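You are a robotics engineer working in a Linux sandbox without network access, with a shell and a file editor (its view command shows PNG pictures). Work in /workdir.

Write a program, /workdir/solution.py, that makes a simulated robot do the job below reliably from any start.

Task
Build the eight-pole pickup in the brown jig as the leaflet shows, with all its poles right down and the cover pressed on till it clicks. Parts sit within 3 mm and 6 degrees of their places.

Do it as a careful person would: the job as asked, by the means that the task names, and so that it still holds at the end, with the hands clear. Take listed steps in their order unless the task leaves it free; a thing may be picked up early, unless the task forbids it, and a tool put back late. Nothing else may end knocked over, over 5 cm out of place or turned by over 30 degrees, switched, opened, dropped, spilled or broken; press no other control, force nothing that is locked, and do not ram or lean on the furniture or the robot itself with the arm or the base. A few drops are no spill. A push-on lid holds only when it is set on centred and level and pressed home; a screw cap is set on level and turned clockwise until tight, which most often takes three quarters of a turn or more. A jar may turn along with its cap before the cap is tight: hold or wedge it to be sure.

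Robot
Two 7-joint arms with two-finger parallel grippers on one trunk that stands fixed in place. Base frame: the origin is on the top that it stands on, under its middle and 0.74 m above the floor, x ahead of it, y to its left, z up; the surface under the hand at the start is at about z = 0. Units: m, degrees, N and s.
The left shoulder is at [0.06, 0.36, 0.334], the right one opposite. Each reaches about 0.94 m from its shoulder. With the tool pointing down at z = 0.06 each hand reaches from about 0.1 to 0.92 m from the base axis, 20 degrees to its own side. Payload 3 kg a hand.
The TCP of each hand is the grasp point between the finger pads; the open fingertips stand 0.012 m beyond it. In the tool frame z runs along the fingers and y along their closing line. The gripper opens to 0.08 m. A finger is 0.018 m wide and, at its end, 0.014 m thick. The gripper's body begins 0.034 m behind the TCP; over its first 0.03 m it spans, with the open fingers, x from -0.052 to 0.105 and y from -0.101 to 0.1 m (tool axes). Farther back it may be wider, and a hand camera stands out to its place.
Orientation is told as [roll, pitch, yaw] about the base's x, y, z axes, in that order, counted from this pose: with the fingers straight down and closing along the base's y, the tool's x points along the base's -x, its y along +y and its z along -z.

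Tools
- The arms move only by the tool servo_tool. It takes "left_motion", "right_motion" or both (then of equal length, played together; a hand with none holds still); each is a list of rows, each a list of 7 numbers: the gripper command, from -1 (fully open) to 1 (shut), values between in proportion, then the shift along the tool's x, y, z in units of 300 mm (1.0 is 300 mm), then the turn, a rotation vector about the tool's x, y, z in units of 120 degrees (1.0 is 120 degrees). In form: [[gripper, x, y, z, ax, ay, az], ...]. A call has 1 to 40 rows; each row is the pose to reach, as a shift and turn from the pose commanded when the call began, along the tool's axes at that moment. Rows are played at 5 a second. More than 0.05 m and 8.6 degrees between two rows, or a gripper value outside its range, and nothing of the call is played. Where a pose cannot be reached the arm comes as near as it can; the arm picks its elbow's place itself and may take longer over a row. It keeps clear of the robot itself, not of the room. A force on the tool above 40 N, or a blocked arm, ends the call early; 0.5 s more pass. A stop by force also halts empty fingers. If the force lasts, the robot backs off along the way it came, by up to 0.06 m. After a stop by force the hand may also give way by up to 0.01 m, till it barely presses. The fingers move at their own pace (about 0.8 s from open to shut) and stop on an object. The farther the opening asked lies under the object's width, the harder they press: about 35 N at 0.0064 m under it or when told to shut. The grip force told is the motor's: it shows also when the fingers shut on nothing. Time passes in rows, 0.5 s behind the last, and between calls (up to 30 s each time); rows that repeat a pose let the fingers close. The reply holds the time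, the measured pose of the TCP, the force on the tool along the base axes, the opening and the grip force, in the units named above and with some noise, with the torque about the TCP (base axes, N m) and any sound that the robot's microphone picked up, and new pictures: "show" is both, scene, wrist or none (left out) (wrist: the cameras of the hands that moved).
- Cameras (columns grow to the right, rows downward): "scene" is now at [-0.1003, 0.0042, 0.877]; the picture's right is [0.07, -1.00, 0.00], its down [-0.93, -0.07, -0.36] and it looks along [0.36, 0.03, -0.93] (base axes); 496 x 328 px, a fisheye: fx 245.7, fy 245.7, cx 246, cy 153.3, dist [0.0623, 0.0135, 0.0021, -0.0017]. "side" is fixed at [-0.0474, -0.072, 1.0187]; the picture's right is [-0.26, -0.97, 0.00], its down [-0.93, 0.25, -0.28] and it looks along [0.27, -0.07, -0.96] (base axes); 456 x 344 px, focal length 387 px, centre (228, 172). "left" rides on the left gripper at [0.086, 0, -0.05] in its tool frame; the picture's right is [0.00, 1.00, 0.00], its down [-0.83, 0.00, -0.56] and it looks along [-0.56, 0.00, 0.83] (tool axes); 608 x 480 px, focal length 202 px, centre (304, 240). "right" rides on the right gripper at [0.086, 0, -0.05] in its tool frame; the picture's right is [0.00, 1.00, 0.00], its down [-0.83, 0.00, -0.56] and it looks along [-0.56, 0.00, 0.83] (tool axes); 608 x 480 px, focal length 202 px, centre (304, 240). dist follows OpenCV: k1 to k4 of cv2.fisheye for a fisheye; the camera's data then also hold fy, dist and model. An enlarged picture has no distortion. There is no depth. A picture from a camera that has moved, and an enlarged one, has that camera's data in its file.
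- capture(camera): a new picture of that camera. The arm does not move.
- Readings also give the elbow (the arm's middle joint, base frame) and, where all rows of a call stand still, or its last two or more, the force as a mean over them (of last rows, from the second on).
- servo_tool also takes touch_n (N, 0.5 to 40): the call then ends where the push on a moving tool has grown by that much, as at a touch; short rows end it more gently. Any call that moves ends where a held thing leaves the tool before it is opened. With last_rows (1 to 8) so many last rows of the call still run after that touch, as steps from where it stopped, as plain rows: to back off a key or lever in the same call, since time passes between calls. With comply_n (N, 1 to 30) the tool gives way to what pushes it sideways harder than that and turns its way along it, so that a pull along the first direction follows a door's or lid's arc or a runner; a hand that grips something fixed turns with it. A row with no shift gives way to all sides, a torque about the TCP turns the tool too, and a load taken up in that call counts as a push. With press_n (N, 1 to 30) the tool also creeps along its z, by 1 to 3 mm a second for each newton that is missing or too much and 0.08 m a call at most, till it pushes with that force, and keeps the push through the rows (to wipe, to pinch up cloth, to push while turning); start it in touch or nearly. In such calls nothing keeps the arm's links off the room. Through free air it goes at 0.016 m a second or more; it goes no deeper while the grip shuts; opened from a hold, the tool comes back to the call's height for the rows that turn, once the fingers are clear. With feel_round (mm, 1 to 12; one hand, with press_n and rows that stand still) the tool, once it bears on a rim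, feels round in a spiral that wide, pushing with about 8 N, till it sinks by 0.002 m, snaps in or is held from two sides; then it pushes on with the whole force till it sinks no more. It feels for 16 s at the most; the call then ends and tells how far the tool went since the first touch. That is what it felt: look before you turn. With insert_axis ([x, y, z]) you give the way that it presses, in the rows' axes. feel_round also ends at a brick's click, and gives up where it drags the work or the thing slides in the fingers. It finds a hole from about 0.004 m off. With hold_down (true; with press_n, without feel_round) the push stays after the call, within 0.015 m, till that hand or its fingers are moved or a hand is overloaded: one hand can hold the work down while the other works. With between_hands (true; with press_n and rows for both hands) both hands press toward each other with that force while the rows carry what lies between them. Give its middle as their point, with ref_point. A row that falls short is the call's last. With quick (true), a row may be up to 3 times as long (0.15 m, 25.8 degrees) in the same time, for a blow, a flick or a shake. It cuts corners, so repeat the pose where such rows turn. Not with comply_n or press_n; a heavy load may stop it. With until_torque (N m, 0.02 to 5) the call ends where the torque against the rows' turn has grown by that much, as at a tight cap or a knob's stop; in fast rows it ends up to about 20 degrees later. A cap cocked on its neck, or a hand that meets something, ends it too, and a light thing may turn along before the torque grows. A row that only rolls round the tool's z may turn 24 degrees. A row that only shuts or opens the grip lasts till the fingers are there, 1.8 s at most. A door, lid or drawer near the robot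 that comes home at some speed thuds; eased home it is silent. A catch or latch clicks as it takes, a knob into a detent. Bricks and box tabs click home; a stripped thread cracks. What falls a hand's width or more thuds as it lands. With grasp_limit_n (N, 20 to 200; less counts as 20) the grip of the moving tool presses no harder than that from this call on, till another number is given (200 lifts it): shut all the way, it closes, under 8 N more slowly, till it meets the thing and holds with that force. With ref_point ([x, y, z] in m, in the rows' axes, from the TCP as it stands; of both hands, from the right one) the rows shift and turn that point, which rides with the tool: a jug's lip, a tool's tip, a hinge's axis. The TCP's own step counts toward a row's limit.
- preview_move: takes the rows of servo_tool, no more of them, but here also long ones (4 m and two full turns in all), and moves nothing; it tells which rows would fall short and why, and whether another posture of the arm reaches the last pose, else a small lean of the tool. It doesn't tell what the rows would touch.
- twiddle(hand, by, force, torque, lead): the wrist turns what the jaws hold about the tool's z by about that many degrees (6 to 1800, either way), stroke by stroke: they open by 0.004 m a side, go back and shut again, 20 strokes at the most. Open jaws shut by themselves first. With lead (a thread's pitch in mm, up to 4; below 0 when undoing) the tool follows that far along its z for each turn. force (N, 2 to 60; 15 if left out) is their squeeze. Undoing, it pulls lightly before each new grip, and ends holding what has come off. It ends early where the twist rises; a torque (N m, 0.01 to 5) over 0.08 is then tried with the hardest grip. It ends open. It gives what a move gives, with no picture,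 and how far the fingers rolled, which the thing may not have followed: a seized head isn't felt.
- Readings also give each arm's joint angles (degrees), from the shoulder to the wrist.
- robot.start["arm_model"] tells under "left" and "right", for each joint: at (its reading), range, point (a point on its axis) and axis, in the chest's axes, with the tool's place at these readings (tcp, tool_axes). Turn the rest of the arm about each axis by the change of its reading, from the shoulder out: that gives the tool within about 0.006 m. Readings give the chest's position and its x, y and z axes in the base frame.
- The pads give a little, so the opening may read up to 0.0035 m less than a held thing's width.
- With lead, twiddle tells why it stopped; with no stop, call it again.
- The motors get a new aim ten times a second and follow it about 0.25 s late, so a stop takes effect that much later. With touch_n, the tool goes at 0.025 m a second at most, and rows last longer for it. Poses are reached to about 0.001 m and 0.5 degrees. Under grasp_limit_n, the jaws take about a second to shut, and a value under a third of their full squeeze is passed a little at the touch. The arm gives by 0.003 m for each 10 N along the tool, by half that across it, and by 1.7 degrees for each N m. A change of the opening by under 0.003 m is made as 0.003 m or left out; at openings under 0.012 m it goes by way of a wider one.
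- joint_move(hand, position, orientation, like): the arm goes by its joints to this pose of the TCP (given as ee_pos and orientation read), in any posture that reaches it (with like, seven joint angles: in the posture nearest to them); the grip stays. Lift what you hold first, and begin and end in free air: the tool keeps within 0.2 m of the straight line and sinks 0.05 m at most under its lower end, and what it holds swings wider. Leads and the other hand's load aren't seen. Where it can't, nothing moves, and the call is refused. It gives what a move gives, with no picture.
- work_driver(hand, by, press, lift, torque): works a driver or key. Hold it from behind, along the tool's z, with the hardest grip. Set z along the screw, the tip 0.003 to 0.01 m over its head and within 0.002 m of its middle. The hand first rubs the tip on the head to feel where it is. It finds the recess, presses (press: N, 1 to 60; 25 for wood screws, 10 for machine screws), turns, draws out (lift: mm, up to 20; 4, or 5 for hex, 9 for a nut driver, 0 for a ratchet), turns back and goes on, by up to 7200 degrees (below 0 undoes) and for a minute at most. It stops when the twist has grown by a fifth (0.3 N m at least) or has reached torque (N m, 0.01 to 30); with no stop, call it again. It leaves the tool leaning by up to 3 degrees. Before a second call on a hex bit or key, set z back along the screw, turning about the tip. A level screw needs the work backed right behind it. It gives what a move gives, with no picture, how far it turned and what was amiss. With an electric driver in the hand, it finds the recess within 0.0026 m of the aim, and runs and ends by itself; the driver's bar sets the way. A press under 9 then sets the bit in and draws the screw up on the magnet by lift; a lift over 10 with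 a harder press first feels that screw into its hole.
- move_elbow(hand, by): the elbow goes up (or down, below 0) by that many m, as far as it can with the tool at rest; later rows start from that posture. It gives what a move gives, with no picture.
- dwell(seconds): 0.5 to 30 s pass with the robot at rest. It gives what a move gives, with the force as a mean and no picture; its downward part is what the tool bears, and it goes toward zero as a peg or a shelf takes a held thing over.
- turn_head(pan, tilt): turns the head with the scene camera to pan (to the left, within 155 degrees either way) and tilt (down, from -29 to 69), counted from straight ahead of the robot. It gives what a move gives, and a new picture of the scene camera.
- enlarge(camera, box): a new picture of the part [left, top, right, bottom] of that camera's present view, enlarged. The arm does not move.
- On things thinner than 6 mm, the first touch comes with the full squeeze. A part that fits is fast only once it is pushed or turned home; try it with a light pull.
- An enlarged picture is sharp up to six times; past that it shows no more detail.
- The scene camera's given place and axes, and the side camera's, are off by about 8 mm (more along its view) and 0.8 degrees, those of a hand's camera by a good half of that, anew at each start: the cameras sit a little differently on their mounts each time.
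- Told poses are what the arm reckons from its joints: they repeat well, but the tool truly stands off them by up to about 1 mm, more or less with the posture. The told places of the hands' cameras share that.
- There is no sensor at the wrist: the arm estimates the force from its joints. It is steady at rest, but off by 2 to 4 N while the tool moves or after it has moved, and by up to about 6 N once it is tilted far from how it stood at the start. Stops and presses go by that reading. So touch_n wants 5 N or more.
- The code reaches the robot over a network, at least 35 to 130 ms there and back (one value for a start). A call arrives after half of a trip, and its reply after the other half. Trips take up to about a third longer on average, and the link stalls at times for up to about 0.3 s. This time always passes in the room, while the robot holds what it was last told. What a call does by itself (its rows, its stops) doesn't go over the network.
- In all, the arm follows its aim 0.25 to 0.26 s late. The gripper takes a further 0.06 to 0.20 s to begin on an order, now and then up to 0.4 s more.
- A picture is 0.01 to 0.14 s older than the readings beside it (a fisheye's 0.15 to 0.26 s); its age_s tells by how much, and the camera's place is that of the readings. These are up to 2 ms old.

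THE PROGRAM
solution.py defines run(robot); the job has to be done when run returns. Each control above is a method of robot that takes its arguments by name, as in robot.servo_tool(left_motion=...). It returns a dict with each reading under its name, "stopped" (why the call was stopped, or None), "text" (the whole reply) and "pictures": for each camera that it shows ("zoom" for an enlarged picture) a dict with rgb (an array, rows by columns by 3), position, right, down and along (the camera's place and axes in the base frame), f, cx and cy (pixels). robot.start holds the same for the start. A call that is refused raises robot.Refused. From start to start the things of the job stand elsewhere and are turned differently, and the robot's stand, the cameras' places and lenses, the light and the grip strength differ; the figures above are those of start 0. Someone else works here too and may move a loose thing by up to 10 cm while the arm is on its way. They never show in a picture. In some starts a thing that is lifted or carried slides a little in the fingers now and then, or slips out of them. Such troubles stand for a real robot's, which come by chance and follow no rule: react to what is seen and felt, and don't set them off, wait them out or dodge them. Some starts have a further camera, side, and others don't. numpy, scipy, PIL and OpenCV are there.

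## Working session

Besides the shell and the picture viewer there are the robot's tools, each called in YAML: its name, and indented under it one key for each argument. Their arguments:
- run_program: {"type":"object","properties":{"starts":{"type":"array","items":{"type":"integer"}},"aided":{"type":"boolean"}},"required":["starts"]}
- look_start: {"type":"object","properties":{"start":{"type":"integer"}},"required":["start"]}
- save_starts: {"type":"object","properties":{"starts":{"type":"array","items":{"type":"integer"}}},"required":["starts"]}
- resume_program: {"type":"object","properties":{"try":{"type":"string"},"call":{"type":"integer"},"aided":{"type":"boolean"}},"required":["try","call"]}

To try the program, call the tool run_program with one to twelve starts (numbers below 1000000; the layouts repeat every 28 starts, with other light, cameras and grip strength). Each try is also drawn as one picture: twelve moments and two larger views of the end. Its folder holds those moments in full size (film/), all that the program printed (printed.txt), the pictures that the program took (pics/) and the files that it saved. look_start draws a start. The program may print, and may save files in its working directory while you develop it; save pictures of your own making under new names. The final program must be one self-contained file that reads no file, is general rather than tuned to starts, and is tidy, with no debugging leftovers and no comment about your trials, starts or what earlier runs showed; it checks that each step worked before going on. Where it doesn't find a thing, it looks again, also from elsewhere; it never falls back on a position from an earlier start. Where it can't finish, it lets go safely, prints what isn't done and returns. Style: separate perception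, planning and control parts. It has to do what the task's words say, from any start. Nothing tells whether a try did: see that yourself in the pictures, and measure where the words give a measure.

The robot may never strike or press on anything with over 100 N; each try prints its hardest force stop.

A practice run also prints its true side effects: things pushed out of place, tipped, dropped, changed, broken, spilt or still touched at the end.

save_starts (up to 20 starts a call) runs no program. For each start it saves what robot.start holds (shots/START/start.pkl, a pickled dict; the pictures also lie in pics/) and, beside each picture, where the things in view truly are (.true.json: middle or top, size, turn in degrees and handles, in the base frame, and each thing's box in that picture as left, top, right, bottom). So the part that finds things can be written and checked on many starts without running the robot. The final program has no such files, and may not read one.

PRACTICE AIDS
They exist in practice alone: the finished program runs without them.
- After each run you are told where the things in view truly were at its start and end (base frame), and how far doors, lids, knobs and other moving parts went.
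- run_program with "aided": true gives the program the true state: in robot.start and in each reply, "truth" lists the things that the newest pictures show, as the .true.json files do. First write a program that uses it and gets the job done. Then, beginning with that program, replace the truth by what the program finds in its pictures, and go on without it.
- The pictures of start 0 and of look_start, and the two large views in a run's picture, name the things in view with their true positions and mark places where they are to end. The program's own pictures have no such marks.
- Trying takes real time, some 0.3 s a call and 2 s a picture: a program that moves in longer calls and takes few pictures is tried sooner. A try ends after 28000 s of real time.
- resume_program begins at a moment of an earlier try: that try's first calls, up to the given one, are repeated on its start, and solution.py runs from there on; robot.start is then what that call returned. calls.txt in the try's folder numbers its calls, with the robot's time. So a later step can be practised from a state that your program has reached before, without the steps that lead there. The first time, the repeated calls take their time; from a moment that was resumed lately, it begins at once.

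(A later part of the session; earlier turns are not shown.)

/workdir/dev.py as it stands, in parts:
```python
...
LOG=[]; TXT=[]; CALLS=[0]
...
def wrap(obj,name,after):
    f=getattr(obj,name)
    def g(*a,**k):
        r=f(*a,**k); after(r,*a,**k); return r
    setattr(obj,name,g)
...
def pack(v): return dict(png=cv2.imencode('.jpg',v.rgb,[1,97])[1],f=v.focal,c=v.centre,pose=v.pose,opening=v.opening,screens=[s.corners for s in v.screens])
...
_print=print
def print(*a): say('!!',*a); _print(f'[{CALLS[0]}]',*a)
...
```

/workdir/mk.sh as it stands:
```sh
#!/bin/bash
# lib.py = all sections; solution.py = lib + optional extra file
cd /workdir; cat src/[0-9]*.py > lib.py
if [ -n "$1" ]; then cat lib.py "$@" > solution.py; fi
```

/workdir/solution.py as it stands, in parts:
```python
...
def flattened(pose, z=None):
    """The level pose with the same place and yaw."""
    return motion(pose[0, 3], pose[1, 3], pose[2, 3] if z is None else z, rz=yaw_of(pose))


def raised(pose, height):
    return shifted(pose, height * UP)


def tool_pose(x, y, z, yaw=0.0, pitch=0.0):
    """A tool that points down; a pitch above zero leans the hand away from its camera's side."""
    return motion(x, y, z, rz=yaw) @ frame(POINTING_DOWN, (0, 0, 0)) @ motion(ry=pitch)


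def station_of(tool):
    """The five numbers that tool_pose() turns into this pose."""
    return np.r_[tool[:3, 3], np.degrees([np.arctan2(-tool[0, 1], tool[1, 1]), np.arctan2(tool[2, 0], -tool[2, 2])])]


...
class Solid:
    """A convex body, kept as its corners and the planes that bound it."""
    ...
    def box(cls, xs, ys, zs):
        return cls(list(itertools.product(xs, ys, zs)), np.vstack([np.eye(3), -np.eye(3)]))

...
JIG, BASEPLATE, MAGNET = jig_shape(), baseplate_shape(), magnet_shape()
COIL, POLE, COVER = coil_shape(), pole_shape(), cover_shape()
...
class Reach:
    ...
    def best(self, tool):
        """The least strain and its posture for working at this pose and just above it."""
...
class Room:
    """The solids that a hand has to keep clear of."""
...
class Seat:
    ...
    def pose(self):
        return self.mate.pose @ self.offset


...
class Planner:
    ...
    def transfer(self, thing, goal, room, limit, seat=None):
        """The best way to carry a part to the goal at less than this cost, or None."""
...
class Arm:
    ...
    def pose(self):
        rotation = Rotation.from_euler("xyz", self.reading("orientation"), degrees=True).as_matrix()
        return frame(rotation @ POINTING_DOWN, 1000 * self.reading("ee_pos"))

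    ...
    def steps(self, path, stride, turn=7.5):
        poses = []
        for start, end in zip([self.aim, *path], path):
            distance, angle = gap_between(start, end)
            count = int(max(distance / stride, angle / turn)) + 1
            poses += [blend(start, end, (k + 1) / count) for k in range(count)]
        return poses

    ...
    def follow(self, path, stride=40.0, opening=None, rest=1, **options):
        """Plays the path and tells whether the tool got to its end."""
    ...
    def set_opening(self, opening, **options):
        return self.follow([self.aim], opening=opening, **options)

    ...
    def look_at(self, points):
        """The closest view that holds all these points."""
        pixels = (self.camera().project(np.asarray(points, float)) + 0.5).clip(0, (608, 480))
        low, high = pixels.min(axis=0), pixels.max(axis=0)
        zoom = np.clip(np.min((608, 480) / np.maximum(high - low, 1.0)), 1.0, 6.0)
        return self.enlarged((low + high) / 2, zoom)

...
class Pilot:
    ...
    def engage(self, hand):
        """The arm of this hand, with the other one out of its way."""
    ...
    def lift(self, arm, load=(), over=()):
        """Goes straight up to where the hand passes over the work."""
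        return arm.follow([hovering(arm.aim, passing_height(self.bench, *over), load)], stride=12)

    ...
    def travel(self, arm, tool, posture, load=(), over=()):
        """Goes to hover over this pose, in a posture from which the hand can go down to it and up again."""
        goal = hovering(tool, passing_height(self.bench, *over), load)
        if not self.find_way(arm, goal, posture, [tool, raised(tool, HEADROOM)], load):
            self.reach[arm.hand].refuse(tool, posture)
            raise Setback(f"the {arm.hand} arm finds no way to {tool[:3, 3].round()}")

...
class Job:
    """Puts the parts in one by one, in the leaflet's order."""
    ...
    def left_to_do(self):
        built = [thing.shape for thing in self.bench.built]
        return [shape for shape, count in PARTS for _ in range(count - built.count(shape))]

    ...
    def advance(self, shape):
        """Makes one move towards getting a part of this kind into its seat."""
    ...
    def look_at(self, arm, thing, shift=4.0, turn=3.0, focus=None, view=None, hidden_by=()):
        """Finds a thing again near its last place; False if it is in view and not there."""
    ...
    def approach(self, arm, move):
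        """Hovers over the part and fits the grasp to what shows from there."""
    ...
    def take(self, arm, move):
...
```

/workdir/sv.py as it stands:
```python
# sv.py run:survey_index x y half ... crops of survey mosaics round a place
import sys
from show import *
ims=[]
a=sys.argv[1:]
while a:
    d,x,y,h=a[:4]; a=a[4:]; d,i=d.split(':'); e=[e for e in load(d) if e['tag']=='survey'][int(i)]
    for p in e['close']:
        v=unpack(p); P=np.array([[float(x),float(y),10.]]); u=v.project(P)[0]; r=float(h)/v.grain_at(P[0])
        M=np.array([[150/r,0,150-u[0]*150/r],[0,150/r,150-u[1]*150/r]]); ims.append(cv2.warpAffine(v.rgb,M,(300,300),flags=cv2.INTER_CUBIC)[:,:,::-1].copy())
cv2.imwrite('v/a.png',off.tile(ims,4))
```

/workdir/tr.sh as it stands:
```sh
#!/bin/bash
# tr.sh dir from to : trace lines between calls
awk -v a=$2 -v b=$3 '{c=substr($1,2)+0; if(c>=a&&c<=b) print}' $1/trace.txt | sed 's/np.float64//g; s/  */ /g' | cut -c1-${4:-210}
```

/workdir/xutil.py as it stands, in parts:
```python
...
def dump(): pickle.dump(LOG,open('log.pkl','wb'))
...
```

View /workdir/v/a.png

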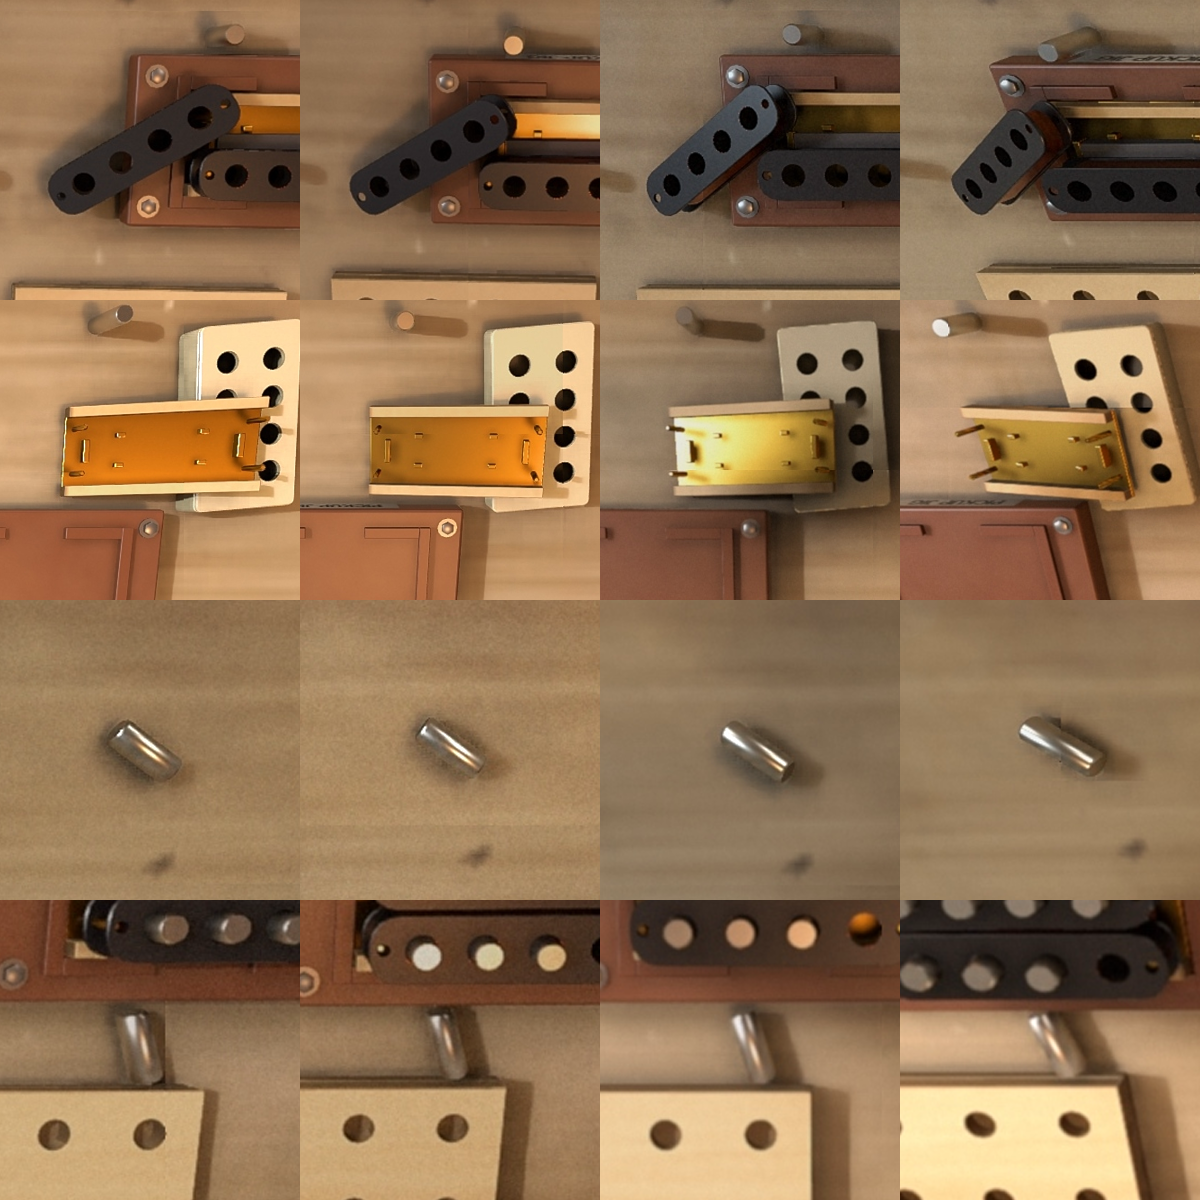

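```bash
cd /workdir && for s in 22 23 25; do grep "SURVEY\|!!" runs/020_start$s/trace.txt | sed 's/np.float64//g; s/ *tilt[^]]*]//; s/(.box.*//' | cut -c1-420 | sed -n '1,4p'; done; ./tr.sh runs/020_start22 298 308 170;  ./tr.sh runs/020_start25 268 276 170; python show.py runs/020_start22 307 runs/020_start25 274 runs/020_start23 274 278 runs/020_start3 317 2>&1 | tail -1
```

```text
[46] SURVEY True (323.82,-195.46,0.00) yaw 90.04 [('cover', 325.0, -90.0, 8.0, 0.7), ('baseplate', 159.0, -71.0, 9.0, 0.63), ('coil', 226.0, -314.0, 6.0, 0.61), ('coil', 442.0, -116.0, 6.0, 0.61), ('magnet', 150.0, -254.0, 3.0, 0.63), ('pole', 323.0, -296.0, 12.0, 0.62), ('pole', 283.0, -324.0, 12.0, 0.6), ('pole', 267.0, -195.0, 12.0, 0.52), ('pole', 251.0, -53.0, 12.0, 0.51), ('pole', 212.0, -197.0, 12.0, 0.49), ('
[308] !! Setback: the pole is not where it was.
[346] SURVEY True (325.21,-195.30,0.00) yaw 90.10 [('cover', 326.0, -89.0, 8.0, 0.59), ('pole', 227.0, -537.0, 5.0, (0.34)), ('rack', 427.0, -250.0, 4.0, 0.58), 
[346] !! Setback: no pole is found where it can be taken.
[45] SURVEY True (324.52,-195.24,0.00) yaw 90.04 [('cover', 335.0, -65.0, 8.0, 0.69), ('baseplate', 221.0, -52.0, 9.0, 0.65), ('coil', 195.0, -212.0, 6.0, 0.73), ('coil', 423.0, -78.0, 6.0, 0.69), ('magnet', 302.0, -343.0, 3.0, 0.81), ('pole', 357.0, -323.0, 12.0, 0.69), ('pole', 190.0, -285.0, 12.0, 0.65), ('pole', 253.0, -156.0, 12.0, 0.64), ('pole', 193.0, -127.0, 12.0, 0.63), ('pole', 277.0, -253.0, 12.0, 0.63), 
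[281] !! Setback: the pole has slipped out of the fingers.
[319] SURVEY True (324.74,-194.52,0.00) yaw 89.99 [('cover', 335.0, -64.0, 8.0, 0.67), ('pole', 125.0, -232.0, 12.0, 0.54), ('pole', 225.0, -532.0, 5.0, 0.34), ('rack', 427.0, -249.0, 4.0, 0.64), 
[343] !! Setback: no pole is found where it can be taken.
[46] SURVEY True (322.60,-195.30,0.00) yaw 90.17 [('cover', 368.0, -75.0, 8.0, 0.65), ('baseplate', 156.0, -141.0, 9.0, 0.62), ('coil', 193.0, -60.0, 6.0, 0.69), ('coil', 80.0, -164.0, 6.0, 0.51), ('magnet', 340.0, -365.0, 3.0, 0.71), ('pole', 255.0, -105.0, 12.0, 0.69), ('pole', 456.0, -96.0, 12.0, 0.66), ('pole', 303.0, -412.0, 12.0, 0.62), ('pole', 247.0, -183.0, 12.0, 0.61), ('pole', 242.0, -211.0, 12.0, 0.61), (
[275] !! Setback: there is less room round the pole than it seemed.
[321] !! Setback: no pole is found where it can be taken.
[359] SURVEY True (324.43,-194.81,0.00) yaw 90.30 [('cover', 370.0, -74.0, 8.0, 0.66), ('pole', 390.0, -157.0, 5.0, 0.35), ('rack', 426.0, -250.0, 4.0, 0.65), 
[298] l follow t=321 [ 337.6 -185.9 52.8 -164.7 -0.1] err [ 0.26 -0.32 -0.19] F [-2.6 0.8 2.8] w 16.2 
[299] l follow t=322 [ 337. -185.5 70.6 -164.7 -0.1] err [-0.34 0.08 0.05] F [-1.7 0.2 -0.2] w 16.2 
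[300] sighting jig sup 0.53 n 410 moved [ 0. -0.36 0.28 -0. 0. 0.01] f 494
[301] sighting coil sup 0.45 n 128 moved [ 0.01 -0.52 0.3 -0. -0. 0.31] f 1212
[301] seated_fit pole sup 0.66 n 46 moved [-0.09 0.23 -0. 0. 0. -0. ] f 1212
[301] SITS pole True rel [-0.2 -0.14 0. ]
[301] MOVE pole ('right', 'pole', 'seat', 8.2, '[ 324. -287. 16. -102. 43.]', (20.5), '[ 347. -161. 50. -150. -47.]')
[303] l follow t=329 [280. -99.6 329.6 -0. 0. ] err [ 0. 0.4 -0.4] F [-1.3 0.2 -1.4] w 16.2 
[304] l jump t=332 [454. 444. 425. -0. -1.] True q [-11. -29. -1. 134. -0. 74. -12.] dq 1 w 16.2 
[305] r jump t=334 [ 351. -500. 330. -0. 15.] True q [-23. -32. 0. 148. -6. 78. -20.] dq 1 w 79.6 
[307] r follow t=339 [ 324.4 -287.7 63.5 -102.2 42.8] err [ 0.14 -0.41 -0.26] F [ 3.1 -1.5 1.6] w 20.4 
[307] arrived q [-11. 3. 11. 169. 94. 41. 10.] planned [-80. 59. 64. 155. 113. -10. -37.] clear [16.]
[308] sighting pole sup 0.22 n 90 moved [ 0.01 1.95 -2.89 -4.03 -0. -0. ] f 1212
[308] !! Setback: the pole is not where it was.
[268] l jump t=304 [ 353. -161. 78. 143. 9.] True q [ 45. 30. 14. 122. -22. 21. -140.] dq 2 w 14.2 
[269] l jump t=307 [ 396. -139. 98. -150. 3.] True q [ 46. 28. 10. 120. -15. 28. -82.] dq 1 w 14.2 
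[270] l jump t=309 [ 431. -117. 123. -82. -2.] True q [ 46. 26. 7. 118. -8. 34. -24.] dq 1 w 14.2 
[271] l jump t=311 [457. -96. 151. -15. -0.] True q [ 48. 23. 1. 116. -1. 41. 34.] dq 1 w 14.2 
[272] l jump t=312 [456. -96. 61. -15. 0.] True q [ 48. 34. 1. 115. -1. 32. 35.] dq 0 w 14.2 
[274] l follow t=313 [456.3 -96.4 60.8 -15.2 -0.1] err [-0.07 -0.49 0.09] F [-0.5 1. 0.5] w 20.2 
[274] arrived q [ 48. 34. 1. 115. -1. 32. 35.] planned [ 48. 38. 1. 113. -1. 29. 35.] clear [84.]
[275] sighting pole sup 0.66 n 79 moved [ 2.17 0.49 0.12 -0. 0. 0. ] f 1212
[275] !! Setback: there is less room round the pole than it seemed.
[275] MOVE pole ('left', 'pole', 'seat', 0.7, '[459. -96. 28. -15. -10.]', (20.5), '[ 337. -186. 56. -30. -10.]')
IndexError: list index out of range
```

```bash
cd /workdir && python sv.py runs/020_start23:-1 221 -277 22 runs/020_start22:1 382 -205 22 runs/020_start25:1 391 -162 22 && python - <<'E'
import cv2; im=cv2.imread('/workdir/v/a.png'); cv2.imwrite('/workdir/v/a.png',cv2.resize(im,None,fx=.8,fy=.8,interpolation=cv2.INTER_AREA))
E
```

```text
(no output)
```

View /workdir/v/a.png

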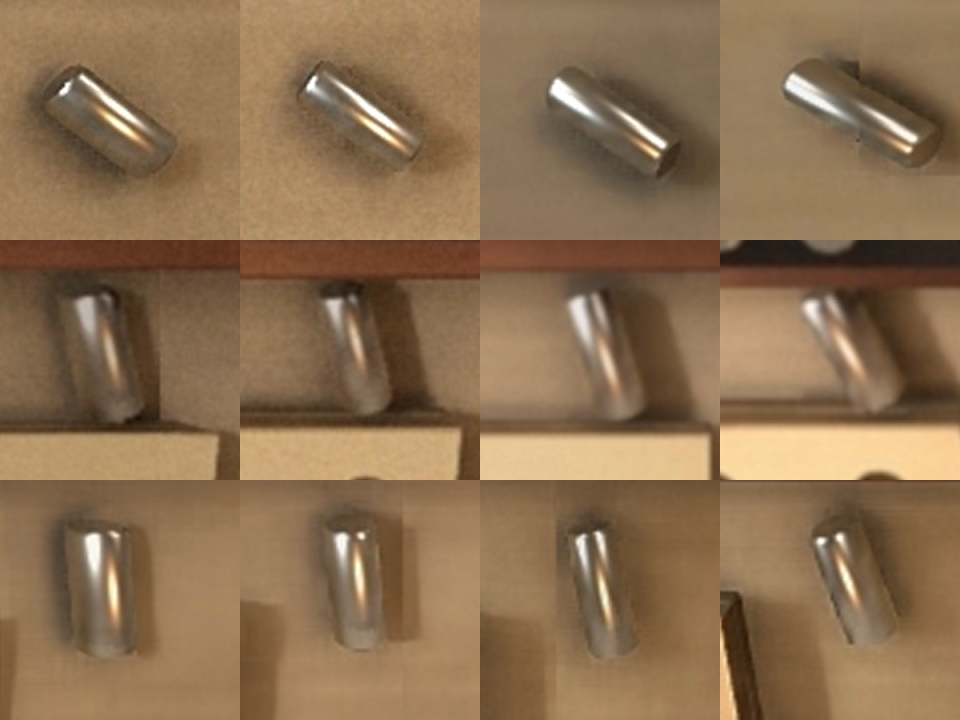

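```bash
cd /workdir && cat > x3.py <<'E'

# ---- practice data: parts let fall on the way
def run(robot):
    t0=time.time(); rng=np.random.default_rng(int(abs(robot.start['left_joint angles'][0]*1000+robot.start['pictures']['scene']['f']*100)))
    for n in ('servo_tool','joint_move','capture','enlarge','preview_move','dwell','move_elbow'):
        wrap(robot,n,lambda r,*a,**k: CALLS.__setitem__(0,CALLS[0]+1))
    TR={}
    def note(r,*a,**k):
        for t in r.get('truth') or []:
            if 'size' in t: TR[t['name'],tuple(t['centre'])]=t
    wrap(robot,'capture',note)
    job=Job(robot); b=job.bench
    def survey():
        TR.clear(); job.survey(); LOG[-1]['truth']=list(TR.values())
    def drop(shape,lo):
        for th in sorted([t for t in b.loose if t.shape is shape],key=lambda t:rng.random())[:3]:
            room=Room(b,[th]); m=job.planner.transfer(th,raised(flattened(b.jig.pose),45),room,7)
            if m: break
        else: return
        arm=job.pilot.engage(m.hand); job.planner.hand=m.hand
        try:
            job.approach(arm,m); job.take(arm,m); job.pilot.lift(arm,job.grip.load)
            a=station_of(arm.aim); e=a.copy(); e[:2]=b.jig.pose[:2,3]+rng.uniform(-1,1,2)*(12,28); e[3]+=rng.uniform(-30,30)
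            poses=arm.steps([tool_pose(*e)],30); k=int(len(poses)*rng.uniform(lo,1.0)); poses+=poses[-1:]*3
            rows=arm.rows(poses)
            for r in rows[max(k-1,0):]: r[0]=1-2*(shape.size[1]+12)/80
            arm.asked_opening=shape.size[1]+12; arm.reply=robot.servo_tool(**{arm.hand+'_motion':rows}); arm.aim=arm.pose; job.grip=None
            arm.follow([raised(arm.aim,25)])
        except Setback as s: print('skip',s); job.grip=None; arm.set_opening(40.,rest=4); arm.follow([raised(arm.aim,50)])
    def visit(truth):
        for t in truth:
            c=np.array(t['centre'])*1e3
            if t['name'].split()[0] in ('steel','brass','flat','wound','cream') and (t.get('tilt',0)>3 or t.get('foot_top_z',[0])[0]>0.005) and all(np.linalg.norm(x.place-c)>4 for x in b.built):
                arm=job.pilot.engage('left'); y=t['yaw']+90*rng.integers(0,2)
                tool=min((tool_pose(c[0],c[1],max(68,c[2]+45),y+k) for k in (0,180)),key=lambda p:job.planner.reach['left'].best(p)[0]); s,post=job.planner.reach['left'].best(tool)
                if s<4:
                    try:
                        arm.asked_opening=25. if 'pole' in t['name'] else 60.; job.pilot.travel(arm,tool,post); r=t['size'][0]*500+14
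                        LOG.append(dict(tag='visit',call=CALLS[0],truth=t,views=[pack(arm.look_at(Solid.box((-r,r),(-r,r),(-10,10)).corners+c))]))
                    except Setback as s: print('skip',s)
    try:
        survey(); stage=int(rng.choice([0,1,2,3,3,4,4,5,7])); print('stage',stage)
        for _ in range(stage+6):
            if len(b.built)>=stage: break
            try: job.advance(job.left_to_do()[0])
            except Setback as s: print('skip',s); survey()
        big=job.left_to_do()[0] if stage<4 else COVER
        for shape in ([big]+[POLE]*4 if stage<4 else [POLE]*5): drop(shape,0.45)
        survey(); visit(LOG[-1]['truth'])
        for shape in ([COIL,MAGNET,COVER] if stage<2 else [COVER]): drop(shape,0.3)
        survey()
    except Exception: print(traceback.format_exc()[-900:])
    finally:
        _print('real',round(time.time()-t0),'calls',CALLS[0]); open('trace.txt','w').write('\n'.join(TXT)+'\n'); pickle.dump(LOG,open('log.pkl','wb'))
E
./mk.sh dev.py x3.py; python -c "import ast;ast.parse(open('solution.py').read())"
```

```text
(no output)
```

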